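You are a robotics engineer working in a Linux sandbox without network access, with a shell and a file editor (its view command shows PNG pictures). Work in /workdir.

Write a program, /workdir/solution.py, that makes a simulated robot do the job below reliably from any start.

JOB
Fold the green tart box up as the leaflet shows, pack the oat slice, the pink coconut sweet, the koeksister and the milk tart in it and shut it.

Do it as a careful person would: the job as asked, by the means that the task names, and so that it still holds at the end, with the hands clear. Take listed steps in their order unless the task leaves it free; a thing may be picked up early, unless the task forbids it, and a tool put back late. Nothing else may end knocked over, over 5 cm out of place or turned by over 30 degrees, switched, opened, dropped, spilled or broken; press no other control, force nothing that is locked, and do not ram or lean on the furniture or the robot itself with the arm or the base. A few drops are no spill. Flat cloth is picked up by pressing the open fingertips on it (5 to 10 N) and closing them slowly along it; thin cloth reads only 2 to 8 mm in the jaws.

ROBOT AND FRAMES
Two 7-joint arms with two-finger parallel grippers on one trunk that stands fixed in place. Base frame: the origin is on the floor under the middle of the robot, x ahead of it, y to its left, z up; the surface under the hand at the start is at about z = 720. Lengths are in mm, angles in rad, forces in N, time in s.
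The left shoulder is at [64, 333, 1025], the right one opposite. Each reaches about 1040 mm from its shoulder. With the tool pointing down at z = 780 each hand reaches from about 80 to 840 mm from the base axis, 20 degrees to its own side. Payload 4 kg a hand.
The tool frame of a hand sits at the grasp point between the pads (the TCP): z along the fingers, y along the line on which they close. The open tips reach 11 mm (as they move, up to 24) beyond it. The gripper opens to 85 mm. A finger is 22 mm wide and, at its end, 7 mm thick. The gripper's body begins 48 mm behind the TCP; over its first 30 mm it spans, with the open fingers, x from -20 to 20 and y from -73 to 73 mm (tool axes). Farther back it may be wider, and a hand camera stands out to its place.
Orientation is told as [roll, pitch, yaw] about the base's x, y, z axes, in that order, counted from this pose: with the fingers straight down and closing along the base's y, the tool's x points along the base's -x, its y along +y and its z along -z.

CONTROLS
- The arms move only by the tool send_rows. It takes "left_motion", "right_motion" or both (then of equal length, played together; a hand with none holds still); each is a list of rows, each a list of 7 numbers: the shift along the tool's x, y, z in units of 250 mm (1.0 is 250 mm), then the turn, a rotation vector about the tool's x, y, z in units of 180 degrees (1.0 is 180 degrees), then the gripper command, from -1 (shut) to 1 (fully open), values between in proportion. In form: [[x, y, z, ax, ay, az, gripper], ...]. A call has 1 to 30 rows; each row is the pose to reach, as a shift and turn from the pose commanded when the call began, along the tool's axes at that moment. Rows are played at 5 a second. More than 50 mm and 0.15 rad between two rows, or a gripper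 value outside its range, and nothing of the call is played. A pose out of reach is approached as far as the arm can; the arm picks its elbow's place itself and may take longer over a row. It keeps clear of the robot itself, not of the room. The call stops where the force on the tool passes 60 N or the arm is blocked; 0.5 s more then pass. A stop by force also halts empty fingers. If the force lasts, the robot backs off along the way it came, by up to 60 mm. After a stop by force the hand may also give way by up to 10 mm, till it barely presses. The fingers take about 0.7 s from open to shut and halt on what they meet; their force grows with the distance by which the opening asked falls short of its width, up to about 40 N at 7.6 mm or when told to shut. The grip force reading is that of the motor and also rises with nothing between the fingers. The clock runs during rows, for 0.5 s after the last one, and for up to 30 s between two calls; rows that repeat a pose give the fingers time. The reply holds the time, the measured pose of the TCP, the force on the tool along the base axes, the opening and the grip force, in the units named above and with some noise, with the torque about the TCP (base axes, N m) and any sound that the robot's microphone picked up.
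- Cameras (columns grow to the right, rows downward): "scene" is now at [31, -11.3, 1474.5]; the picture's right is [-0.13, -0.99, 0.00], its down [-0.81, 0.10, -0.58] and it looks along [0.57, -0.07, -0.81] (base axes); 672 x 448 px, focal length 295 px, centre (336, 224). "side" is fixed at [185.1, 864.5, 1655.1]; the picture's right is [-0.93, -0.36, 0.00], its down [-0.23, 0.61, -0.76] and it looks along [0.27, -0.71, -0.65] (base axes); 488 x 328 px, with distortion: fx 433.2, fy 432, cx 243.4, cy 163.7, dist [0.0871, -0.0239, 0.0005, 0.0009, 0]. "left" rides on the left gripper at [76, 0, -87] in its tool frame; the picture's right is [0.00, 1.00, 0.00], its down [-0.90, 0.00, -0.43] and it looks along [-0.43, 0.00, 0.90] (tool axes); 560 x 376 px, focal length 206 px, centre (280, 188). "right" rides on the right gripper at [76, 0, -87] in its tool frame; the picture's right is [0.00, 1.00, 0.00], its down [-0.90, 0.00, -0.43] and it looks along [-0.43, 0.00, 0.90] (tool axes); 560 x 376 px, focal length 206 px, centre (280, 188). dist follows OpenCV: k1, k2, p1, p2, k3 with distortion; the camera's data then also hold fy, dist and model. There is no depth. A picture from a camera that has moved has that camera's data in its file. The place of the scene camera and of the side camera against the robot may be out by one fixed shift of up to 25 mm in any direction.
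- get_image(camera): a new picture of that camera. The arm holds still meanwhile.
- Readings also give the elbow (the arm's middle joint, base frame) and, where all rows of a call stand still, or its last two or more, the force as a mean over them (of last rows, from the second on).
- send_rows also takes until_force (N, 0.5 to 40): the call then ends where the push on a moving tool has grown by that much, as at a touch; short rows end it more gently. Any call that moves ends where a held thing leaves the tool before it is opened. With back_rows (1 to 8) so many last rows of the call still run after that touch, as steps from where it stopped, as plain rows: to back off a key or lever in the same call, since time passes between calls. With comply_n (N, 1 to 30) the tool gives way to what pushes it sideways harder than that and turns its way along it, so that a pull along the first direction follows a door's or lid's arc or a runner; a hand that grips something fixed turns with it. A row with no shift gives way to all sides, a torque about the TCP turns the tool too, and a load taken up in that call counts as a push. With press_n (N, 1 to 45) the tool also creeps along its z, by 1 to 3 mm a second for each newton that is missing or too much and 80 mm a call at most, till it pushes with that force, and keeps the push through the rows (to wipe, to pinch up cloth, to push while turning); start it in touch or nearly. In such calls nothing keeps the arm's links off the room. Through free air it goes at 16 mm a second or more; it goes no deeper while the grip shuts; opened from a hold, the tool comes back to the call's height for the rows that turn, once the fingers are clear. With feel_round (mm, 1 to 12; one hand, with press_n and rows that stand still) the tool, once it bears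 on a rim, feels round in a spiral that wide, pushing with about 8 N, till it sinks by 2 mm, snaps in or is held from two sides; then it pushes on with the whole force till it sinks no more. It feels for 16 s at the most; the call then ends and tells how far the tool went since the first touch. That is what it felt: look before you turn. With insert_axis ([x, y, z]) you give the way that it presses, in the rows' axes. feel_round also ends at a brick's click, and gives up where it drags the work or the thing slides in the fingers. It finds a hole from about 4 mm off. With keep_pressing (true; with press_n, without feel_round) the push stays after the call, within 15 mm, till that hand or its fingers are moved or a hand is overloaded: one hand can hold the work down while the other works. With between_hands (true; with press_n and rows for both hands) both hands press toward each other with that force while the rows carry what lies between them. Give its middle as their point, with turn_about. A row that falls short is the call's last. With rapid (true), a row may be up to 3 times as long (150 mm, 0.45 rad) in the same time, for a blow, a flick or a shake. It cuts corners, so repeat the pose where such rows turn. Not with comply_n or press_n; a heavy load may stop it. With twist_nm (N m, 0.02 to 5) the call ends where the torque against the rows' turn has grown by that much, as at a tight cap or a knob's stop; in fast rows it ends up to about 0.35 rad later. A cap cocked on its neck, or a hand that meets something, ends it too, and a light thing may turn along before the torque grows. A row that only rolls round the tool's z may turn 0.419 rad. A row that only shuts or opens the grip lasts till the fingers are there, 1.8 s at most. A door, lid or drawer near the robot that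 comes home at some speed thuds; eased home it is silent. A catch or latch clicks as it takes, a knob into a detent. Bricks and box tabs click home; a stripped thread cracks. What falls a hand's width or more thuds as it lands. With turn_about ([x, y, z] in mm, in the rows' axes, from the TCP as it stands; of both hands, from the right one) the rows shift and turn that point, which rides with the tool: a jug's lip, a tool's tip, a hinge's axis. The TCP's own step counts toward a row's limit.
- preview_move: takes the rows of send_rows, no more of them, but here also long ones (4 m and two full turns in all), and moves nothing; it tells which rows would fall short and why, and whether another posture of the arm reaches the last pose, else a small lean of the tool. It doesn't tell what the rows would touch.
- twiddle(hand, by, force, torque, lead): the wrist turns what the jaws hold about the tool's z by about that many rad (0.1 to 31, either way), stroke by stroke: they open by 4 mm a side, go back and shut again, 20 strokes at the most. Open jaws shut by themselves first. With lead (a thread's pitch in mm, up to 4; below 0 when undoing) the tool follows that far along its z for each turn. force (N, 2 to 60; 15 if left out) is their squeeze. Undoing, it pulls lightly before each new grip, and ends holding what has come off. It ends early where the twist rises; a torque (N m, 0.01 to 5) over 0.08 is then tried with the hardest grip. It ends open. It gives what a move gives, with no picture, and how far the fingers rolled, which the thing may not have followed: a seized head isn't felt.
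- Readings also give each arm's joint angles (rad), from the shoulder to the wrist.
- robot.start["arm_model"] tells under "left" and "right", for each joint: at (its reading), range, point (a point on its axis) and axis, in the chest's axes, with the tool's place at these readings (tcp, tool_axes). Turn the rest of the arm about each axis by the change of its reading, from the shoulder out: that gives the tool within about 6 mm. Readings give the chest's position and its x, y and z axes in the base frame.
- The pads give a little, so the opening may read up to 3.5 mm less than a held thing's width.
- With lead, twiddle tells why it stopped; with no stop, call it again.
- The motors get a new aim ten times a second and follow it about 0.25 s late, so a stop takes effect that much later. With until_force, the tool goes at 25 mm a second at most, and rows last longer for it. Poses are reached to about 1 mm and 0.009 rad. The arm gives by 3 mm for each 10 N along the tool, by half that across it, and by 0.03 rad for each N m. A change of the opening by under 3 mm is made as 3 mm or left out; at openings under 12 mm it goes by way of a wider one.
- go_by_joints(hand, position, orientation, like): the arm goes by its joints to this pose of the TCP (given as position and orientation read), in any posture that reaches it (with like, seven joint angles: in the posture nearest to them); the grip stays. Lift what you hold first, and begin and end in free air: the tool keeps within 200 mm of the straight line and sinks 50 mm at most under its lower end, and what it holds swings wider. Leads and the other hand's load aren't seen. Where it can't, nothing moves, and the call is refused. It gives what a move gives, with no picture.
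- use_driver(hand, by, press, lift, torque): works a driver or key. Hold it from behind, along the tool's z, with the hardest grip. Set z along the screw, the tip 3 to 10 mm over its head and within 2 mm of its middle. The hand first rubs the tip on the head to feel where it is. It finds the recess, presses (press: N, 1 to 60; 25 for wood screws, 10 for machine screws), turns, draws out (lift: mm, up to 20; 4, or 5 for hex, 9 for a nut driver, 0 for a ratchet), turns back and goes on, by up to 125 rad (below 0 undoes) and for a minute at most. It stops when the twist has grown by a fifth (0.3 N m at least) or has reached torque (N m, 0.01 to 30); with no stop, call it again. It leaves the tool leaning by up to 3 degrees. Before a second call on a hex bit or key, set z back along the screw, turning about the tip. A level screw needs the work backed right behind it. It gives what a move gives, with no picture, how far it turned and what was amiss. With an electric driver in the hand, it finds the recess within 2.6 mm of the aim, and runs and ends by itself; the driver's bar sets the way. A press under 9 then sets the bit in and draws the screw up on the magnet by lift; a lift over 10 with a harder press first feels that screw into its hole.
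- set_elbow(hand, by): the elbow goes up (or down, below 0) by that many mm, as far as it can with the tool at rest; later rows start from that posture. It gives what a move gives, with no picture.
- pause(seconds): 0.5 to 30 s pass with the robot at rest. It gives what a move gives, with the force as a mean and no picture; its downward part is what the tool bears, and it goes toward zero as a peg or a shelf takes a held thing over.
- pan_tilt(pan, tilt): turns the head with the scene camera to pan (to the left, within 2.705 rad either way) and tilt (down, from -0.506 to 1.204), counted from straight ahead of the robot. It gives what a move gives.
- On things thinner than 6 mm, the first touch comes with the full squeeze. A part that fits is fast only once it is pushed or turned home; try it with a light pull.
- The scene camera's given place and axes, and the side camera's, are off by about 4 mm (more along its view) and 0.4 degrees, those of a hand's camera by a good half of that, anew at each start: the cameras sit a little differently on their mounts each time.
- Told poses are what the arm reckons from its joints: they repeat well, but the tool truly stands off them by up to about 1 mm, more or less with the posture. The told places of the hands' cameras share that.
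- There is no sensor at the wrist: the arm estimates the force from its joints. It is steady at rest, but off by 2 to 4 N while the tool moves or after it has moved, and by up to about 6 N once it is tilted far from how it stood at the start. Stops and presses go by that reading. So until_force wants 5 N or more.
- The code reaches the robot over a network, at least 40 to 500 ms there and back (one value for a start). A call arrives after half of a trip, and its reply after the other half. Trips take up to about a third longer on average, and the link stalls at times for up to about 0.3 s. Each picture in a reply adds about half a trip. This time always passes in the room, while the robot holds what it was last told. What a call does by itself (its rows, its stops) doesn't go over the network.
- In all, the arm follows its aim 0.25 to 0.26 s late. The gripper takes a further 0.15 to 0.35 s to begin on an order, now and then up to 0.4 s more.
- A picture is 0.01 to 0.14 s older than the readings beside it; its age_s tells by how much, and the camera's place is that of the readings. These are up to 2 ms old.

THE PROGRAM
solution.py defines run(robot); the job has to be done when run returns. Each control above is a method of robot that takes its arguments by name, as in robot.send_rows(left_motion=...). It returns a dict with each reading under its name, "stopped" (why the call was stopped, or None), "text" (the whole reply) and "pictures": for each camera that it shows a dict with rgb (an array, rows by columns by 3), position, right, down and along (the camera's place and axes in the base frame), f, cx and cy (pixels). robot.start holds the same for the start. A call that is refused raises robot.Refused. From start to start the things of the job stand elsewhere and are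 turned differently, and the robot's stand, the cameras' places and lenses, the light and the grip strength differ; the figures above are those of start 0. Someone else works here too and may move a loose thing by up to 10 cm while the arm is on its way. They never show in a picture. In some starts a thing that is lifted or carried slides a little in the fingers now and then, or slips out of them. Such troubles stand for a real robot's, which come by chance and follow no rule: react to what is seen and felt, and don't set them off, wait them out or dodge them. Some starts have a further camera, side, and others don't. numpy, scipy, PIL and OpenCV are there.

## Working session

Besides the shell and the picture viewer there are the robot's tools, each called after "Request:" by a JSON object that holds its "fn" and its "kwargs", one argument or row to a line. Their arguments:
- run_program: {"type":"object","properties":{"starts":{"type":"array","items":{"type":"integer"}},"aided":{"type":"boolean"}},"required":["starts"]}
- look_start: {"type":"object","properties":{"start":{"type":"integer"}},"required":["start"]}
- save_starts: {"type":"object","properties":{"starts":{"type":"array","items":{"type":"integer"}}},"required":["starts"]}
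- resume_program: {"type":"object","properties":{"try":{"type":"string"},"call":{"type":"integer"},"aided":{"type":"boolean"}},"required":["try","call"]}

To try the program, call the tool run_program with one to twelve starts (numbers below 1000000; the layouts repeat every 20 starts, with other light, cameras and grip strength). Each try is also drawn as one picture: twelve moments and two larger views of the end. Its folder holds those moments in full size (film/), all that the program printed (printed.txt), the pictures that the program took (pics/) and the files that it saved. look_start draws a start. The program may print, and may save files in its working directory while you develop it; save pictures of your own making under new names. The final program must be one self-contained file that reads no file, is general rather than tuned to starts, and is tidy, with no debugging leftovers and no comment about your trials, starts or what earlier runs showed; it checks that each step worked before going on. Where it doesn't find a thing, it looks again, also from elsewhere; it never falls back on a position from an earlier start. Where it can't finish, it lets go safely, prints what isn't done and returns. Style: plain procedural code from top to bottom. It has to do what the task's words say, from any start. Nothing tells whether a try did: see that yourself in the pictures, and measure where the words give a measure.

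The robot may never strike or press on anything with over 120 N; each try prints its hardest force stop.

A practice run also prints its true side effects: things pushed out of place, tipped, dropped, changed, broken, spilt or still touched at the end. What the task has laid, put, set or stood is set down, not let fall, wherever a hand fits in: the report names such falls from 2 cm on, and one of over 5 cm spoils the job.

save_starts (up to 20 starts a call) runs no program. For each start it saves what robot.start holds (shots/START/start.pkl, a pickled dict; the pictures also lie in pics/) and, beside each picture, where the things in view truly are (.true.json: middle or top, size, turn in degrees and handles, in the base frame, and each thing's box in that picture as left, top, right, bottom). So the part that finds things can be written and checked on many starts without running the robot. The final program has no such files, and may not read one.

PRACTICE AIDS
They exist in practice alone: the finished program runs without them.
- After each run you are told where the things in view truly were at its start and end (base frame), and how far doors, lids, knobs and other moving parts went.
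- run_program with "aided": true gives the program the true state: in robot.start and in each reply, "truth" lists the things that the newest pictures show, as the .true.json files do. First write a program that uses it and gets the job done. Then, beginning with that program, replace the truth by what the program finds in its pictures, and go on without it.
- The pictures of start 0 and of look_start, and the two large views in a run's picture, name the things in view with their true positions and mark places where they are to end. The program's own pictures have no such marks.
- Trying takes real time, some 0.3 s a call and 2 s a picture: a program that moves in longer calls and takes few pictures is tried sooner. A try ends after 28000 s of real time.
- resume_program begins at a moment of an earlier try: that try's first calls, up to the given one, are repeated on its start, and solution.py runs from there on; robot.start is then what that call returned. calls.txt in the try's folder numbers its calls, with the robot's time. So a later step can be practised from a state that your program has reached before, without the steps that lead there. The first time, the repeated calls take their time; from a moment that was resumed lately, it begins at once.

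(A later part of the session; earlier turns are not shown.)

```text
truly, parts that move: green tart box left back ear turns from 90 (shut) to 0 (open) degrees: 0 at the start, -8.9 to 150.7 on the way, 89.6 at the end; green tart box left side turns from 90 (shut) to 0 (open) degrees: 0 at the start, 0 to 138.9 on the way, 88.9 at the end; green tart box left lid wing turns from 90 (shut) to 0 (open) degrees: 0 at the start, 0 to 154.8 on the way, 91.8 at the end; green tart box left front ear turns from 90 (shut) to 0 (open) degrees: -0 at the start, -8.9 to 150.6 on the way, 89.6 at the end; green tart box inner wall turns from 90 (shut) to 0 (open) degrees: 0 at the start, 0 to 130.7 on the way, 99.6 at the end; green tart box back wall turns from 90 (shut) to 0 (open) degrees: -0 at the start, -0.2 to 90.5 on the way, 90 at the end; green tart box wall top turns from 90 (shut) to 0 (open) degrees: -0 at the start, -0.2 to 83.9 on the way, 79.5 at the end; green tart box lid turns from 90 (shut) to 0 (open) degrees: 0 at the start, 0 to 89.8 on the way, 89.8 at the end
The box is folded, packed and shut.

start 313: the program ran to its end; ended at 984 s after 409 calls; force stops 0; side effects: none; picture: runs/100_start313/film.png
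truly, at the start (base frame, mm): green tart box middle [600.0, -29.0, 721.0], turned 0.0 degrees; oat slice middle [550.0, -366.0, 739.0], turned -96.0 degrees; green tart box inside top [600.0, -27.0, 723.0], turned 0.0 degrees; pink coconut sweet middle [484.0, -366.0, 740.0], turned -84.0 degrees; koeksister middle [614.0, -367.0, 740.0], turned -87.0 degrees; milk tart middle [684.0, -368.0, 740.0], turned -91.0 degrees; green tart box left back ear middle [483.0, 93.0, 721.0], turned to 0.0 degrees (shut 90.0, open 0.0); green tart box left side middle [483.0, -29.0, 721.0], turned to 0.0 degrees (shut 90.0, open 0.0); cake board middle [586.0, -367.0, 725.0], turned -91.0 degrees; green tart box back wall middle [600.0, 94.0, 721.0], turned to -0.0 degrees (shut 90.0, open 0.0); green tart box left lid wing middle [493.0, 214.0, 721.0], turned to 0.0 degrees (shut 90.0, open 0.0); green tart box left front ear middle [483.0, -151.0, 721.0], turned to -0.0 degrees (shut 90.0, open 0.0); green tart box lid middle [600.0, 211.0, 721.0], turned to 0.0 degrees (shut 90.0, open 0.0); green tart box front wall middle [600.0, -151.0, 721.0], turned to -0.0 degrees (shut 90.0, open 0.0); green tart box wall top middle [600.0, -180.0, 721.0], turned to -0.0 degrees (shut 90.0, open 0.0); green tart box right back ear middle [717.0, 93.0, 721.0], turned to 0.0 degrees (shut 90.0, open 0.0)
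truly, at the end (base frame, mm): green tart box middle [599.0, -34.0, 721.0], turned 1.0 degrees; oat slice middle [626.0, 16.0, 732.0], turned -89.0 degrees; green tart box inside top [599.0, -33.0, 723.0], turned 1.0 degrees; pink coconut sweet middle [565.0, 20.0, 733.0], turned -89.0 degrees; koeksister middle [561.0, -65.0, 733.0], turned -90.0 degrees; milk tart middle [621.0, -74.0, 733.0], turned -91.0 degrees; green tart box wall top middle [600.0, -128.0, 773.0], turned to 88.5 degrees (shut 90.0, open 0.0); green tart box front wall middle [600.0, -131.0, 747.0], turned to 89.4 degrees (shut 90.0, open 0.0); green tart box lid flap middle [600.0, -119.0, 752.0], turned to 87.2 degrees (shut 90.0, open 0.0); green tart box inner wall middle [600.0, -124.0, 748.0], turned to 90.7 degrees (shut 90.0, open 0.0); green tart box left front ear middle [538.0, -128.0, 747.0], turned to 89.6 degrees (shut 90.0, open 0.0); green tart box right front ear middle [663.0, -127.0, 747.0], turned to 89.6 degrees (shut 90.0, open 0.0); cake board middle [586.0, -367.0, 725.0], turned -91.0 degrees; green tart box lid middle [599.0, -27.0, 773.0], turned to 92.4 degrees (shut 90.0, open 0.0); green tart box left lid wing middle [513.0, -31.0, 752.0], turned to 91.1 degrees (shut 90.0, open 0.0); green tart box right lid wing middle [686.0, -30.0, 752.0], turned to 91.2 degrees (shut 90.0, open 0.0)
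truly, parts that move: green tart box left back ear turns from 90 (shut) to 0 (open) degrees: 0 at the start, -9.8 to 150.3 on the way, 89.5 at the end; green tart box left side turns from 90 (shut) to 0 (open) degrees: 0 at the start, 0 to 139.3 on the way, 90.7 at the end; green tart box back wall turns from 90 (shut) to 0 (open) degrees: -0 at the start, -0.1 to 90.5 on the way, 87.5 at the end; green tart box left lid wing turns from 90 (shut) to 0 (open) degrees: 0 at the start, 0 to 153.5 on the way, 91.1 at the end; green tart box left front ear turns from 90 (shut) to 0 (open) degrees: -0 at the start, -9.9 to 150.7 on the way, 89.6 at the end; green tart box lid turns from 90 (shut) to 0 (open) degrees: 0 at the start, 0 to 92.4 on the way, 92.4 at the end; green tart box front wall turns from 90 (shut) to 0 (open) degrees: -0 at the start, -0 to 90.7 on the way, 89.4 at the end; green tart box wall top turns from 90 (shut) to 0 (open) degrees: -0 at the start, -0.3 to 94.3 on the way, 88.5 at the end
The box is folded, packed and shut.

start 314: the program ran to its end; ended at 1021 s after 452 calls; force stops 0; side effects: none; picture: runs/100_start314/film.png
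truly, at the start (base frame, mm): green tart box middle [600.0, -29.0, 721.0], turned 0.0 degrees; oat slice middle [563.0, -352.0, 739.0], turned -101.0 degrees; green tart box inside top [600.0, -27.0, 723.0], turned 0.0 degrees; pink coconut sweet middle [497.0, -345.0, 740.0], turned -89.0 degrees; koeksister middle [627.0, -359.0, 740.0], turned -92.0 degrees; milk tart middle [696.0, -367.0, 740.0], turned -96.0 degrees; green tart box left back ear middle [483.0, 93.0, 721.0], turned to 0.0 degrees (shut 90.0, open 0.0); green tart box left side middle [483.0, -29.0, 721.0], turned to 0.0 degrees (shut 90.0, open 0.0); green tart box back wall middle [600.0, 93.0, 721.0], turned to -0.0 degrees (shut 90.0, open 0.0); green tart box left lid wing middle [493.0, 214.0, 721.0], turned to 0.0 degrees (shut 90.0, open 0.0); cake board middle [599.0, -356.0, 725.0], turned -96.0 degrees; green tart box lid middle [600.0, 210.0, 721.0], turned to 0.0 degrees (shut 90.0, open 0.0); green tart box left front ear middle [483.0, -151.0, 721.0], turned to -0.0 degrees (shut 90.0, open 0.0); right curtain middle [257.0, -535.0, 1430.0], slid to 480.9 (shut 0.0, open 566.0); green tart box right back ear middle [717.0, 93.0, 721.0], turned to 0.0 degrees (shut 90.0, open 0.0); green tart box front wall middle [600.0, -151.0, 721.0], turned to -0.0 degrees (shut 90.0, open 0.0)
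truly, at the end (base frame, mm): green tart box middle [602.0, -32.0, 721.0], turned 0.0 degrees; oat slice middle [629.0, 18.0, 732.0], turned -90.0 degrees; green tart box inside top [602.0, -30.0, 723.0], turned 0.0 degrees; pink coconut sweet middle [568.0, 22.0, 733.0], turned -90.0 degrees; koeksister middle [565.0, -62.0, 733.0], turned -90.0 degrees; milk tart middle [624.0, -72.0, 733.0], turned -98.0 degrees; green tart box wall top middle [602.0, -126.0, 773.0], turned to 85.2 degrees (shut 90.0, open 0.0); green tart box front wall middle [602.0, -129.0, 747.0], turned to 89.5 degrees (shut 90.0, open 0.0); green tart box lid flap middle [602.0, -117.0, 751.0], turned to 87.2 degrees (shut 90.0, open 0.0); green tart box inner wall middle [602.0, -122.0, 748.0], turned to 94.0 degrees (shut 90.0, open 0.0); green tart box left front ear middle [540.0, -126.0, 747.0], turned to 89.6 degrees (shut 90.0, open 0.0); green tart box right front ear middle [665.0, -125.0, 747.0], turned to 89.6 degrees (shut 90.0, open 0.0); cake board middle [599.0, -356.0, 725.0], turned -96.0 degrees; green tart box lid middle [602.0, -25.0, 772.0], turned to 92.5 degrees (shut 90.0, open 0.0); green tart box left lid wing middle [516.0, -28.0, 752.0], turned to 91.6 degrees (shut 90.0, open 0.0); green tart box right lid wing middle [689.0, -28.0, 752.0], turned to 91.2 degrees (shut 90.0, open 0.0)
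truly, parts that move: green tart box left back ear turns from 90 (shut) to 0 (open) degrees: 0 at the start, -11.1 to 150.5 on the way, 89.4 at the end; green tart box left side turns from 90 (shut) to 0 (open) degrees: 0 at the start, 0 to 139.9 on the way, 89.3 at the end; green tart box back wall turns from 90 (shut) to 0 (open) degrees: -0 at the start, -1 to 90.5 on the way, 87.5 at the end; green tart box left lid wing turns from 90 (shut) to 0 (open) degrees: 0 at the start, 0 to 154.5 on the way, 91.6 at the end; green tart box lid turns from 90 (shut) to 0 (open) degrees: 0 at the start, 0 to 92.5 on the way, 92.5 at the end; green tart box left front ear turns from 90 (shut) to 0 (open) degrees: -0 at the start, -11.1 to 150.2 on the way, 89.6 at the end; right curtain slides from 0 (shut) to 566 (open) mm: 480.9 at the start, 480.9 to 480.9 on the way, 480.9 at the end; green tart box right back ear turns from 90 (shut) to 0 (open) degrees: 0 at the start, -3 to 150.3 on the way, 89.4 at the end
The box is folded, packed and shut.

start 315: the program ran to its end; ended at 940 s after 418 calls; force stops 0; side effects: none; picture: runs/100_start315/film.png
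truly, at the start (base frame, mm): green tart box middle [600.0, -29.0, 721.0], turned 0.0 degrees; oat slice middle [562.0, -351.0, 739.0], turned -89.0 degrees; green tart box inside top [600.0, -27.0, 723.0], turned 0.0 degrees; pink coconut sweet middle [496.0, -358.0, 740.0], turned -77.0 degrees; koeksister middle [625.0, -344.0, 740.0], turned -80.0 degrees; milk tart middle [695.0, -337.0, 740.0], turned -84.0 degrees; cake board middle [598.0, -347.0, 725.0], turned -84.0 degrees; green tart box left side middle [483.0, -29.0, 721.0], turned to 0.0 degrees (shut 90.0, open 0.0); green tart box left back ear middle [483.0, 93.0, 721.0], turned to 0.0 degrees (shut 90.0, open 0.0); green tart box left front ear middle [483.0, -151.0, 721.0], turned to -0.0 degrees (shut 90.0, open 0.0); green tart box left lid wing middle [493.0, 214.0, 721.0], turned to 0.0 degrees (shut 90.0, open 0.0); green tart box back wall middle [600.0, 93.0, 721.0], turned to -0.0 degrees (shut 90.0, open 0.0); green tart box inner wall middle [600.0, -208.0, 721.0], turned to 0.0 degrees (shut 90.0, open 0.0); green tart box front wall middle [600.0, -151.0, 721.0], turned to -0.0 degrees (shut 90.0, open 0.0); green tart box wall top middle [600.0, -180.0, 721.0], turned to -0.0 degrees (shut 90.0, open 0.0); green tart box lid middle [600.0, 210.0, 721.0], turned to 0.0 degrees (shut 90.0, open 0.0)
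truly, at the end (base frame, mm): green tart box middle [597.0, -34.0, 721.0], turned 0.0 degrees; oat slice middle [628.0, 17.0, 732.0], turned -90.0 degrees; green tart box inside top [597.0, -32.0, 723.0], turned 0.0 degrees; pink coconut sweet middle [566.0, 22.0, 733.0], turned -90.0 degrees; koeksister middle [562.0, -61.0, 733.0], turned -90.0 degrees; milk tart middle [621.0, -71.0, 733.0], turned -84.0 degrees; green tart box wall top middle [597.0, -127.0, 773.0], turned to 85.5 degrees (shut 90.0, open 0.0); green tart box front wall middle [597.0, -131.0, 747.0], turned to 89.5 degrees (shut 90.0, open 0.0); green tart box lid flap middle [597.0, -120.0, 752.0], turned to 90.4 degrees (shut 90.0, open 0.0); green tart box inner wall middle [597.0, -123.0, 748.0], turned to 93.6 degrees (shut 90.0, open 0.0); green tart box right front ear middle [660.0, -127.0, 747.0], turned to 89.6 degrees (shut 90.0, open 0.0); green tart box left front ear middle [535.0, -127.0, 747.0], turned to 89.6 degrees (shut 90.0, open 0.0); cake board middle [598.0, -347.0, 725.0], turned -84.0 degrees; green tart box lid middle [597.0, -29.0, 773.0], turned to 89.8 degrees (shut 90.0, open 0.0); green tart box right lid wing middle [684.0, -33.0, 753.0], turned to 91.0 degrees (shut 90.0, open 0.0); green tart box left lid wing middle [511.0, -32.0, 753.0], turned to 91.0 degrees (shut 90.0, open 0.0)
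truly, parts that move: green tart box left side turns from 90 (shut) to 0 (open) degrees: 0 at the start, 0 to 138.1 on the way, 90.6 at the end; green tart box left back ear turns from 90 (shut) to 0 (open) degrees: 0 at the start, -7.3 to 150.2 on the way, 89.6 at the end; green tart box left front ear turns from 90 (shut) to 0 (open) degrees: -0 at the start, -7.3 to 149.7 on the way, 89.6 at the end; green tart box left lid wing turns from 90 (shut) to 0 (open) degrees: 0 at the start, 0 to 153.4 on the way, 91 at the end; green tart box back wall turns from 90 (shut) to 0 (open) degrees: -0 at the start, -0.1 to 90.5 on the way, 90 at the end; green tart box inner wall turns from 90 (shut) to 0 (open) degrees: 0 at the start, 0 to 128.9 on the way, 93.6 at the end; green tart box front wall turns from 90 (shut) to 0 (open) degrees: -0 at the start, -0 to 90.6 on the way, 89.5 at the end; green tart box wall top turns from 90 (shut) to 0 (open) degrees: -0 at the start, -0.1 to 90.4 on the way, 85.5 at the end
The box is folded, packed and shut.

start 316: the program ran to its end; ended at 1070 s after 409 calls; force stops 0; side effects: none; picture: runs/100_start316/film.png
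truly, at the start (base frame, mm): green tart box middle [602.0, -29.0, 721.0], turned 0.0 degrees; oat slice middle [554.0, -346.0, 739.0], turned -95.0 degrees; green tart box inside top [602.0, -27.0, 723.0], turned 0.0 degrees; pink coconut sweet middle [488.0, -345.0, 740.0], turned -83.0 degrees; koeksister middle [618.0, -346.0, 740.0], turned -86.0 degrees; milk tart middle [688.0, -346.0, 740.0], turned -90.0 degrees; green tart box left side middle [484.0, -29.0, 721.0], turned to 0.0 degrees (shut 90.0, open 0.0); green tart box left back ear middle [484.0, 93.0, 721.0], turned to 0.0 degrees (shut 90.0, open 0.0); green tart box left front ear middle [485.0, -152.0, 721.0], turned to -0.0 degrees (shut 90.0, open 0.0); cake board middle [590.0, -346.0, 725.0], turned -90.0 degrees; green tart box left lid wing middle [494.0, 214.0, 721.0], turned to 0.0 degrees (shut 90.0, open 0.0); green tart box back wall middle [601.0, 93.0, 721.0], turned to -0.0 degrees (shut 90.0, open 0.0); green tart box front wall middle [602.0, -151.0, 721.0], turned to -0.0 degrees (shut 90.0, open 0.0); green tart box lid middle [601.0, 210.0, 721.0], turned to 0.0 degrees (shut 90.0, open 0.0); green tart box wall top middle [602.0, -180.0, 721.0], turned to -0.0 degrees (shut 90.0, open 0.0); green tart box inner wall middle [602.0, -208.0, 721.0], turned to 0.0 degrees (shut 90.0, open 0.0)
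truly, at the end (base frame, mm): green tart box middle [601.0, -31.0, 721.0], turned 0.0 degrees; oat slice middle [629.0, 19.0, 732.0], turned -89.0 degrees; green tart box inside top [601.0, -30.0, 723.0], turned 0.0 degrees; pink coconut sweet middle [568.0, 24.0, 733.0], turned -89.0 degrees; koeksister middle [565.0, -60.0, 733.0], turned -90.0 degrees; milk tart middle [624.0, -69.0, 733.0], turned -92.0 degrees; green tart box wall top middle [602.0, -125.0, 773.0], turned to 86.4 degrees (shut 90.0, open 0.0); green tart box front wall middle [602.0, -128.0, 747.0], turned to 89.4 degrees (shut 90.0, open 0.0); green tart box lid flap middle [602.0, -117.0, 752.0], turned to 87.5 degrees (shut 90.0, open 0.0); green tart box inner wall middle [602.0, -121.0, 748.0], turned to 92.8 degrees (shut 90.0, open 0.0); green tart box right front ear middle [665.0, -124.0, 747.0], turned to 89.6 degrees (shut 90.0, open 0.0); green tart box left front ear middle [540.0, -125.0, 747.0], turned to 89.6 degrees (shut 90.0, open 0.0); cake board middle [590.0, -346.0, 725.0], turned -90.0 degrees; green tart box lid middle [601.0, -24.0, 773.0], turned to 92.2 degrees (shut 90.0, open 0.0); green tart box right lid wing middle [688.0, -27.0, 753.0], turned to 91.5 degrees (shut 90.0, open 0.0); green tart box left lid wing middle [515.0, -29.0, 753.0], turned to 92.1 degrees (shut 90.0, open 0.0)
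truly, parts that move: green tart box left side turns from 90 (shut) to 0 (open) degrees: 0 at the start, 0 to 138.2 on the way, 91 at the end; green tart box left back ear turns from 90 (shut) to 0 (open) degrees: 0 at the start, -7.4 to 150.2 on the way, 89.5 at the end; green tart box left front ear turns from 90 (shut) to 0 (open) degrees: -0 at the start, -7.4 to 150.8 on the way, 89.6 at the end; green tart box left lid wing turns from 90 (shut) to 0 (open) degrees: 0 at the start, 0 to 155 on the way, 92.1 at the end; green tart box back wall turns from 90 (shut) to 0 (open) degrees: -0 at the start, -0.3 to 90.5 on the way, 87.7 at the end; green tart box front wall turns from 90 (shut) to 0 (open) degrees: -0 at the start, -0 to 90.6 on the way, 89.4 at the end; green tart box lid turns from 90 (shut) to 0 (open) degrees: 0 at the start, 0 to 92.2 on the way, 92.2 at the end; green tart box wall top turns from 90 (shut) to 0 (open) degrees: -0 at the start, -0.6 to 91.5 on the way, 86.4 at the end
The box is folded, packed and shut.

start 317: the program ran to its end; ended at 1015 s after 410 calls; force stops 0; side effects: none; picture: runs/100_start317/film.png
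truly, at the start (base frame, mm): green tart box middle [600.0, -29.0, 721.0], turned 0.0 degrees; oat slice middle [551.0, -356.0, 739.0], turned -100.0 degrees; green tart box inside top [600.0, -27.0, 723.0], turned 0.0 degrees; pink coconut sweet middle [485.0, -350.0, 740.0], turned -88.0 degrees; koeksister middle [615.0, -362.0, 740.0], turned -91.0 degrees; milk tart middle [684.0, -368.0, 740.0], turned -95.0 degrees; cake board middle [587.0, -359.0, 725.0], turned -95.0 degrees; green tart box left side middle [483.0, -29.0, 721.0], turned to 0.0 degrees (shut 90.0, open 0.0); green tart box left back ear middle [483.0, 93.0, 721.0], turned to 0.0 degrees (shut 90.0, open 0.0); green tart box left front ear middle [483.0, -151.0, 721.0], turned to -0.0 degrees (shut 90.0, open 0.0); green tart box inner wall middle [600.0, -208.0, 721.0], turned to 0.0 degrees (shut 90.0, open 0.0); green tart box left lid wing middle [493.0, 214.0, 721.0], turned to 0.0 degrees (shut 90.0, open 0.0); green tart box back wall middle [600.0, 93.0, 721.0], turned to -0.0 degrees (shut 90.0, open 0.0); green tart box wall top middle [600.0, -180.0, 721.0], turned to -0.0 degrees (shut 90.0, open 0.0); green tart box front wall middle [600.0, -151.0, 721.0], turned to -0.0 degrees (shut 90.0, open 0.0); green tart box lid middle [600.0, 210.0, 721.0], turned to 0.0 degrees (shut 90.0, open 0.0)
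truly, at the end (base frame, mm): green tart box middle [601.0, -39.0, 721.0], turned 0.0 degrees; oat slice middle [628.0, 10.0, 732.0], turned -90.0 degrees; green tart box inside top [601.0, -37.0, 723.0], turned 0.0 degrees; pink coconut sweet middle [567.0, 15.0, 733.0], turned -90.0 degrees; koeksister middle [564.0, -67.0, 733.0], turned -90.0 degrees; milk tart middle [623.0, -77.0, 733.0], turned -95.0 degrees; green tart box wall top middle [601.0, -132.0, 773.0], turned to 90.4 degrees (shut 90.0, open 0.0); green tart box front wall middle [601.0, -136.0, 747.0], turned to 89.4 degrees (shut 90.0, open 0.0); green tart box inner wall middle [601.0, -129.0, 747.0], turned to 88.8 degrees (shut 90.0, open 0.0); green tart box lid flap middle [601.0, -124.0, 745.0], turned to 85.8 degrees (shut 90.0, open 0.0); green tart box right front ear middle [664.0, -132.0, 747.0], turned to 89.6 degrees (shut 90.0, open 0.0); green tart box left front ear middle [539.0, -133.0, 746.0], turned to 89.6 degrees (shut 90.0, open 0.0); cake board middle [587.0, -359.0, 725.0], turned -95.0 degrees; green tart box lid middle [601.0, -32.0, 769.0], turned to 94.0 degrees (shut 90.0, open 0.0); green tart box right side middle [692.0, -39.0, 747.0], turned to 89.7 degrees (shut 90.0, open 0.0); green tart box right lid wing middle [687.0, -34.0, 749.0], turned to 91.5 degrees (shut 90.0, open 0.0)
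truly, parts that move: green tart box left side turns from 90 (shut) to 0 (open) degrees: 0 at the start, 0 to 139.2 on the way, 91 at the end; green tart box left back ear turns from 90 (shut) to 0 (open) degrees: 0 at the start, -9.5 to 150.4 on the way, 89.5 at the end; green tart box left front ear turns from 90 (shut) to 0 (open) degrees: -0 at the start, -9.5 to 150.7 on the way, 89.6 at the end; green tart box inner wall turns from 90 (shut) to 0 (open) degrees: 0 at the start, 0 to 130 on the way, 88.8 at the end; green tart box left lid wing turns from 90 (shut) to 0 (open) degrees: 0 at the start, 0 to 152.2 on the way, 90.4 at the end; green tart box back wall turns from 90 (shut) to 0 (open) degrees: -0 at the start, -0.6 to 90.5 on the way, 87.9 at the end; green tart box wall top turns from 90 (shut) to 0 (open) degrees: -0 at the start, -0.2 to 94.8 on the way, 90.4 at the end; green tart box front wall turns from 90 (shut) to 0 (open) degrees: -0 at the start, -0 to 90.6 on the way, 89.4 at the end
The box is folded, packed and shut.

start 318: the program ran to its end; ended at 1004 s after 409 calls; force stops 0; side effects: none; picture: runs/100_start318/film.png
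truly, at the start (base frame, mm): green tart box middle [600.0, -29.0, 721.0], turned 0.0 degrees; oat slice middle [554.0, -343.0, 739.0], turned -103.0 degrees; green tart box inside top [600.0, -27.0, 723.0], turned 0.0 degrees; pink coconut sweet middle [489.0, -334.0, 740.0], turned -91.0 degrees; koeksister middle [617.0, -352.0, 740.0], turned -94.0 degrees; milk tart middle [687.0, -362.0, 740.0], turned -98.0 degrees; cake board middle [590.0, -348.0, 725.0], turned -98.0 degrees; green tart box left back ear middle [483.0, 93.0, 721.0], turned to 0.0 degrees (shut 90.0, open 0.0); green tart box left side middle [483.0, -29.0, 721.0], turned to 0.0 degrees (shut 90.0, open 0.0); green tart box back wall middle [600.0, 94.0, 721.0], turned to -0.0 degrees (shut 90.0, open 0.0); green tart box left lid wing middle [493.0, 214.0, 721.0], turned to 0.0 degrees (shut 90.0, open 0.0); green tart box inner wall middle [600.0, -208.0, 721.0], turned to 0.0 degrees (shut 90.0, open 0.0); green tart box wall top middle [600.0, -180.0, 721.0], turned to -0.0 degrees (shut 90.0, open 0.0); green tart box left front ear middle [483.0, -151.0, 721.0], turned to -0.0 degrees (shut 90.0, open 0.0); green tart box lid middle [600.0, 211.0, 721.0], turned to 0.0 degrees (shut 90.0, open 0.0); green tart box front wall middle [600.0, -151.0, 721.0], turned to -0.0 degrees (shut 90.0, open 0.0)
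truly, at the end (base frame, mm): green tart box middle [599.0, -31.0, 721.0], turned 0.0 degrees; oat slice middle [629.0, 20.0, 732.0], turned -91.0 degrees; green tart box inside top [599.0, -29.0, 723.0], turned 0.0 degrees; pink coconut sweet middle [569.0, 25.0, 733.0], turned -90.0 degrees; koeksister middle [564.0, -58.0, 733.0], turned -91.0 degrees; milk tart middle [623.0, -68.0, 733.0], turned -99.0 degrees; green tart box wall top middle [599.0, -124.0, 773.0], turned to 89.4 degrees (shut 90.0, open 0.0); green tart box front wall middle [599.0, -128.0, 747.0], turned to 89.4 degrees (shut 90.0, open 0.0); green tart box lid flap middle [599.0, -116.0, 753.0], turned to 87.5 degrees (shut 90.0, open 0.0); green tart box inner wall middle [599.0, -120.0, 747.0], turned to 89.8 degrees (shut 90.0, open 0.0); green tart box right front ear middle [661.0, -124.0, 747.0], turned to 89.6 degrees (shut 90.0, open 0.0); green tart box left front ear middle [537.0, -124.0, 746.0], turned to 89.6 degrees (shut 90.0, open 0.0); cake board middle [590.0, -348.0, 725.0], turned -98.0 degrees; green tart box lid middle [599.0, -23.0, 773.0], turned to 92.1 degrees (shut 90.0, open 0.0); green tart box right lid wing middle [685.0, -27.0, 753.0], turned to 91.3 degrees (shut 90.0, open 0.0); green tart box left lid wing middle [512.0, -27.0, 753.0], turned to 91.0 degrees (shut 90.0, open 0.0)
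truly, parts that move: green tart box left back ear turns from 90 (shut) to 0 (open) degrees: 0 at the start, -9.1 to 149.8 on the way, 89.5 at the end; green tart box left side turns from 90 (shut) to 0 (open) degrees: 0 at the start, 0 to 139 on the way, 91.2 at the end; green tart box back wall turns from 90 (shut) to 0 (open) degrees: -0 at the start, -0.3 to 90.5 on the way, 87.5 at the end; green tart box left lid wing turns from 90 (shut) to 0 (open) degrees: 0 at the start, 0 to 153.4 on the way, 91 at the end; green tart box inner wall turns from 90 (shut) to 0 (open) degrees: 0 at the start, 0 to 131.2 on the way, 89.8 at the end; green tart box wall top turns from 90 (shut) to 0 (open) degrees: -0 at the start, -0.6 to 93.9 on the way, 89.4 at the end; green tart box left front ear turns from 90 (shut) to 0 (open) degrees: -0 at the start, -9.1 to 149.8 on the way, 89.6 at the end; green tart box lid turns from 90 (shut) to 0 (open) degrees: 0 at the start, 0 to 92.1 on the way, 92.1 at the end
The box is folded, packed and shut.

start 319: the program ran to its end; ended at 976 s after 410 calls; force stops 0; side effects: none; picture: runs/100_start319/film.png
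truly, at the start (base frame, mm): green tart box middle [600.0, -29.0, 721.0], turned 0.0 degrees; oat slice middle [562.0, -346.0, 739.0], turned -100.0 degrees; green tart box inside top [600.0, -27.0, 723.0], turned 0.0 degrees; pink coconut sweet middle [496.0, -341.0, 740.0], turned -88.0 degrees; koeksister middle [625.0, -352.0, 740.0], turned -91.0 degrees; milk tart middle [695.0, -358.0, 740.0], turned -95.0 degrees; green tart box left back ear middle [483.0, 93.0, 721.0], turned to 0.0 degrees (shut 90.0, open 0.0); green tart box back wall middle [600.0, 93.0, 721.0], turned to -0.0 degrees (shut 90.0, open 0.0); cake board middle [597.0, -350.0, 725.0], turned -95.0 degrees; green tart box left side middle [483.0, -29.0, 721.0], turned to 0.0 degrees (shut 90.0, open 0.0); green tart box left lid wing middle [493.0, 214.0, 721.0], turned to 0.0 degrees (shut 90.0, open 0.0); green tart box lid middle [600.0, 210.0, 721.0], turned to 0.0 degrees (shut 90.0, open 0.0); green tart box right back ear middle [717.0, 93.0, 721.0], turned to 0.0 degrees (shut 90.0, open 0.0); green tart box right side middle [717.0, -29.0, 721.0], turned to 0.0 degrees (shut 90.0, open 0.0); green tart box right lid wing middle [707.0, 214.0, 721.0], turned to 0.0 degrees (shut 90.0, open 0.0); green tart box left front ear middle [483.0, -151.0, 721.0], turned to -0.0 degrees (shut 90.0, open 0.0)
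truly, at the end (base frame, mm): green tart box middle [599.0, -33.0, 721.0], turned 1.0 degrees; oat slice middle [626.0, 17.0, 732.0], turned -88.0 degrees; green tart box inside top [599.0, -31.0, 723.0], turned 1.0 degrees; pink coconut sweet middle [565.0, 21.0, 733.0], turned -89.0 degrees; koeksister middle [562.0, -61.0, 733.0], turned -89.0 degrees; milk tart middle [622.0, -71.0, 733.0], turned -95.0 degrees; green tart box wall top middle [600.0, -126.0, 773.0], turned to 89.8 degrees (shut 90.0, open 0.0); green tart box front wall middle [600.0, -129.0, 747.0], turned to 89.4 degrees (shut 90.0, open 0.0); green tart box inner wall middle [600.0, -122.0, 747.0], turned to 89.4 degrees (shut 90.0, open 0.0); green tart box lid flap middle [600.0, -118.0, 748.0], turned to 86.4 degrees (shut 90.0, open 0.0); green tart box left front ear middle [539.0, -127.0, 747.0], turned to 89.6 degrees (shut 90.0, open 0.0); green tart box right front ear middle [662.0, -125.0, 747.0], turned to 89.6 degrees (shut 90.0, open 0.0); cake board middle [597.0, -350.0, 725.0], turned -95.0 degrees; green tart box lid middle [599.0, -25.0, 771.0], turned to 93.3 degrees (shut 90.0, open 0.0); green tart box left lid wing middle [513.0, -30.0, 751.0], turned to 92.1 degrees (shut 90.0, open 0.0); green tart box right lid wing middle [686.0, -28.0, 751.0], turned to 91.4 degrees (shut 90.0, open 0.0)
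truly, parts that move: green tart box left back ear turns from 90 (shut) to 0 (open) degrees: 0 at the start, -8.9 to 150.3 on the way, 89.5 at the end; green tart box back wall turns from 90 (shut) to 0 (open) degrees: -0 at the start, -0.9 to 90.5 on the way, 87.6 at the end; green tart box left side turns from 90 (shut) to 0 (open) degrees: 0 at the start, 0 to 138.9 on the way, 90.7 at the end; green tart box left lid wing turns from 90 (shut) to 0 (open) degrees: 0 at the start, 0 to 155.2 on the way, 92.1 at the end; green tart box lid turns from 90 (shut) to 0 (open) degrees: 0 at the start, 0 to 93.3 on the way, 93.3 at the end; green tart box right back ear turns from 90 (shut) to 0 (open) degrees: 0 at the start, -3.1 to 150.4 on the way, 89.5 at the end; green tart box right side turns from 90 (shut) to 0 (open) degrees: 0 at the start, 0 to 136 on the way, 90.6 at the end; green tart box right lid wing turns from 90 (shut) to 0 (open) degrees: 0 at the start, -0.1 to 154.1 on the way, 91.4 at the end
The box is folded, packed and shut.
```

```bash
cd /workdir && ls runs/100_start314 runs/100_start314/film && for s in 310 311 312 313 314 315 316 317 318 319; do echo "$s: $(cat runs/100_start$s/printed.txt | tr '\n' '|')"; done
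python3 - <<'E'
from PIL import Image, ImageDraw
import glob
im=Image.open('runs/100_start310/film.png'); print(im.size)
print(sorted(glob.glob('runs/100_start310/film/*')))
E
head -5 runs/100_start314/calls.txt
```

```text
runs/100_start314:
calls.txt
film
film.png
pics
printed.txt
solution.py

runs/100_start314/film:
00_0s.png
01_49s.png
02_115s.png
03_179s.png
04_273s.png
05_379s.png
06_527s.png
07_589s.png
08_693s.png
09_753s.png
10_895s.png
11_1021s.png
310: The box is folded, packed and shut.|
311: The box is folded, packed and shut.|
312: The box is folded, packed and shut.|
313: The box is folded, packed and shut.|
314: The box is folded, packed and shut.|
315: The box is folded, packed and shut.|
316: The box is folded, packed and shut.|
317: The box is folded, packed and shut.|
318: The box is folded, packed and shut.|
319: The box is folded, packed and shut.|
(1280, 1000)
['runs/100_start310/film/00_0s.png', 'runs/100_start310/film/01_42s.png', 'runs/100_start310/film/02_104s.png', 'runs/100_start310/film/03_196s.png', 'runs/100_start310/film/04_297s.png', 'runs/100_start310/film/05_415s.png', 'runs/100_start310/film/06_507s.png', 'runs/100_start310/film/07_600s.png', 'runs/100_start310/film/08_676s.png', 'runs/100_start310/film/09_830s.png', 'runs/100_start310/film/10_932s.png', 'runs/100_start310/film/11_1021s.png']
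1 2.5 s send_rows
2 3.4 s set_elbow
3 4.5 s set_elbow
4 5.8 s pan_tilt
5 5.8 s get_image
```

View /workdir/runs/100_start314/film.png

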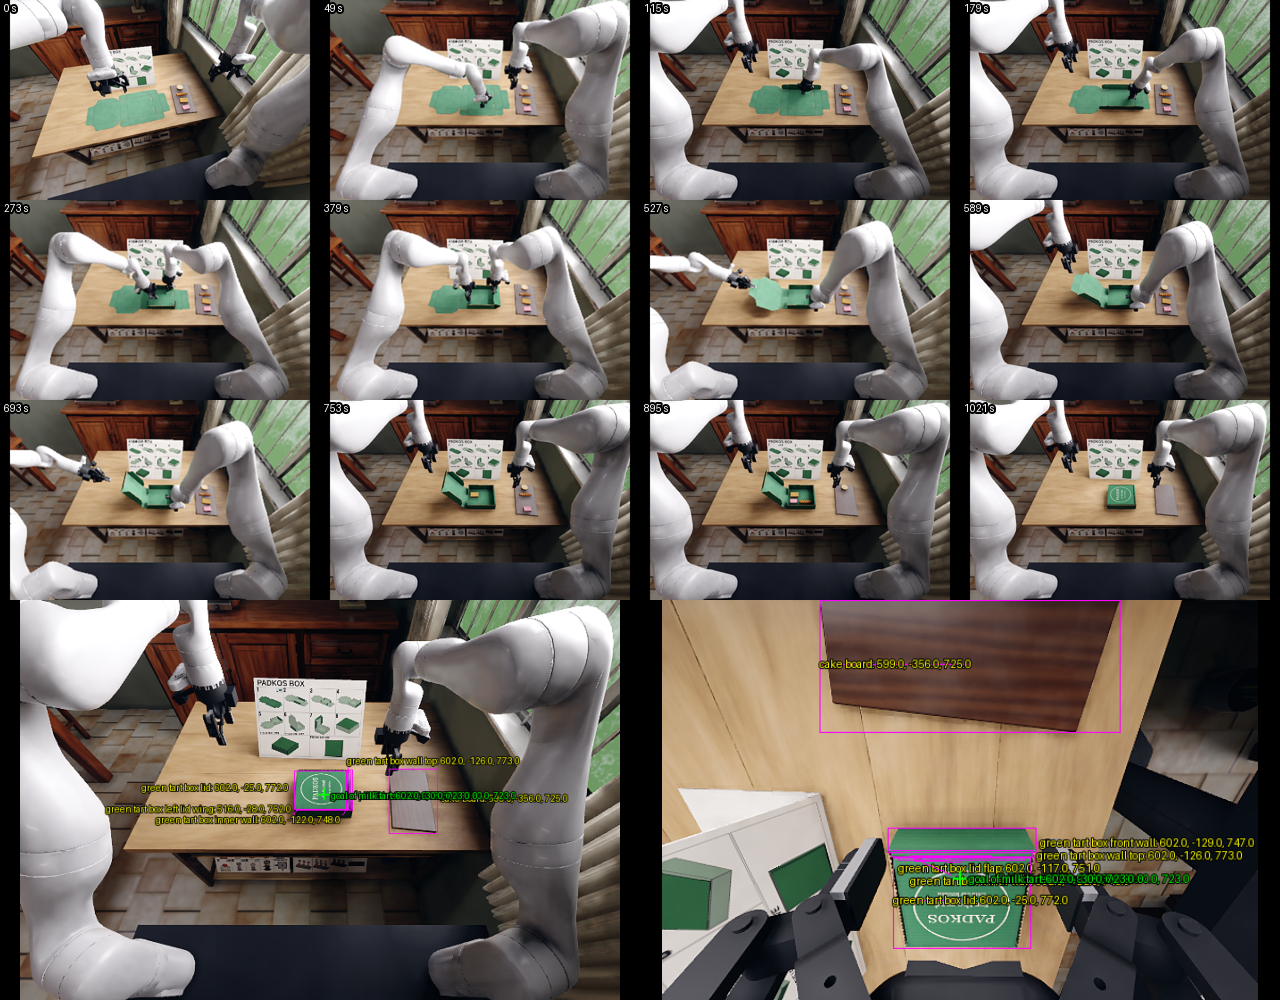

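```bash
cd /workdir && python3 - <<'E'
from PIL import Image, ImageDraw
import glob, difflib
W=Image.new('RGB',(5*330,2*260))
for k,s in enumerate(range(310,320)):
    f=sorted(glob.glob(f'runs/100_start{s}/film/*'))[-1]
    im=Image.open(f).convert('RGB'); w,h=im.size
    c=im.crop((int(w*.33),int(h*.15),int(w*.78),int(h*.68))).resize((330,260),Image.LANCZOS)
    ImageDraw.Draw(c).text((4,4),str(s),fill='yellow')
    W.paste(c,((k%5)*330,(k//5)*260))
W.save('v/ends100.png')
def calls(r):
    return [l.split() for l in open(f'runs/{r}/calls.txt')]
a=calls('100_start313')
for r in ['100_start314','100_start315','099_start304']:
    b=calls(r)
    sm=difflib.SequenceMatcher(None,[x[3] for x in a],[x[3] for x in b],autojunk=False)
    print(r)
    for op,i1,i2,j1,j2 in sm.get_opcodes():
        if op!='equal': print('  ',op,i1,i2,j1,j2,b[min(j1,len(b)-1)][1],[x[3] for x in b[j1:j2]][:50])
E
grep -n "^def \|^for \|^if " solution.py | sed -n 1,200p
```

```text
100_start314
   insert 174 174 174 175 416.7 ['send_rows']
   insert 175 175 176 186 425.7 ['send_rows', 'send_rows', 'send_rows', 'send_rows', 'send_rows', 'send_rows', 'send_rows', 'pause', 'send_rows', 'send_rows']
   insert 343 343 354 384 826.9 ['get_image', 'send_rows', 'get_image', 'set_elbow', 'send_rows', 'send_rows', 'send_rows', 'get_image', 'send_rows', 'send_rows', 'send_rows', 'send_rows', 'send_rows', 'get_image', 'send_rows', 'get_image', 'send_rows', 'get_image', 'set_elbow', 'send_rows', 'send_rows', 'send_rows', 'get_image', 'send_rows', 'send_rows', 'send_rows', 'send_rows', 'send_rows', 'get_image', 'send_rows']
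   insert 363 363 404 406 909.5 ['send_rows', 'send_rows']
100_start315
   insert 283 283 283 292 689.2 ['get_image', 'send_rows', 'get_image', 'set_elbow', 'send_rows', 'send_rows', 'send_rows', 'get_image', 'send_rows']
099_start304
   insert 174 174 174 175 431.2 ['send_rows']
   insert 310 310 311 320 759.4 ['get_image', 'send_rows', 'get_image', 'set_elbow', 'send_rows', 'send_rows', 'send_rows', 'get_image', 'send_rows']
   insert 399 399 409 410 948.1 ['send_rows']
34:def vec(*numbers):
38:def sin(degrees):
42:def cos(degrees):
46:def turn(axis, degrees):
50:def tool(yaw, lean=0, toward=U):
55:def yaw_of(axes):
60:def reach(gap):
65:def in_room(points):
70:def in_box(points):
74:def at(point, axes, gap, x=0, y=0):
79:def measured(hand):
84:def shifted(pose, by):
88:def note(reply):
95:def between(a, b, share):
102:def bridge(start, goal, step):
112:def row_for(start, pose):
118:def move(robot, step=40, **paths):
151:def go(robot, hand, poses, step=40):
155:def feel_way(robot, hand, goal, step):
163:def set_gap(robot, hand, gap):
168:def wait(robot, seconds):
174:def strip(v0, half0, v1, half1):
178:def blank_panels():
204:def panel_frames(model):
214:def mount_names(camera):
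218:def lens(picture, model):
225:def project(picture, points, model=box):
231:def sample(image, pixels):
236:def prepare(picture, camera):
246:def look(robot, camera):
250:def faces(picture, model):
264:def overlap(picture, model):
269:def edge_marks(picture, model, radius):
297:def fit(pictures, spreads, radii=(10, 4, 2.5)):
321:def plan_grid(x0, x1, y0, y1, z, pitch):
327:def match_blank(picture):
357:def lie(yaw, pitch):
362:def sweet_scores(picture, sweet, places, axes, margin):
385:def match_sweet(pictures, sweet, centre, radius, pitch=0):
400:def sight(pictures, sweet, centre, radius, stances, least=0.7):
418:def above(pose, height):
423:def travel(robot, hand, pose, height=110):
434:def park(robot, hand):
440:def pad_at(point, axes, gap, side):
445:def sunk(hand, touch, depth):
451:def bear_down(robot, hand, touch, depth):
457:def ease_off(robot, hand):
462:def inspect(robot, creases={}):
480:def hold_floor(robot, hand, u, v, axes, depth):
493:def survey(robot):
525:def bend_side(robot, hand, holder, su, v):
548:def fold_side(robot, su):
568:def bend_ear(robot, hand, su, sv):
585:def fold_ears(robot, sv):
608:def front_pad(v, height, lean=3.5, gap=85):
612:def lift_inner_wall(robot):
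624:def hold_back_ears(robot):
636:def raise_front(robot):
650:def tip_inner_wall(robot):
665:def roll_front(robot):
686:def release_front(robot):
691:def press_hard(robot, hand, touch, force):
700:def lock_front(robot):
724:def look_at_front(robot):
729:def fold_front(robot):
759:def lid_point(back, lid, s, off=0, u=0):
766:def along_lid(slope):
771:def behind_lid(back, lid, s, slope, gap=0, off=0):
776:def look_at_lid(robot, most=30, **creases):
782:def pinching():
786:def grip_front(robot):
799:def raise_back(robot):
823:def bend_wing(robot, su):
850:def bend_flap(robot):
873:def stand_lid(robot):
887:def fold_lid(robot):
917:def find_sweet(robot, sweet):
938:def within_walls(found):
942:def over_sweet(found, shift, height, gap):
949:def room_for(pose, neighbours):
962:def free_grasp(sweet, found, neighbours):
979:def pick_sweet(robot, sweet, found, shift, grip):
1004:def in_jaws(robot, sweet):
1012:def bring_to(robot, spot, height):
1019:def set_down(robot, sweet, spot):
1034:def carry_sweet(robot, sweet):
1054:def pack_sweet(robot, sweet):
1068:def front_tip(v, height, lean):
1073:def lower_lid(robot):
1090:def tuck_flap(robot):
1110:def shut_lid(robot):
1128:def let_go(robot):
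1140:def attempt(robot, step, arguments):
1152:def run(robot):
```

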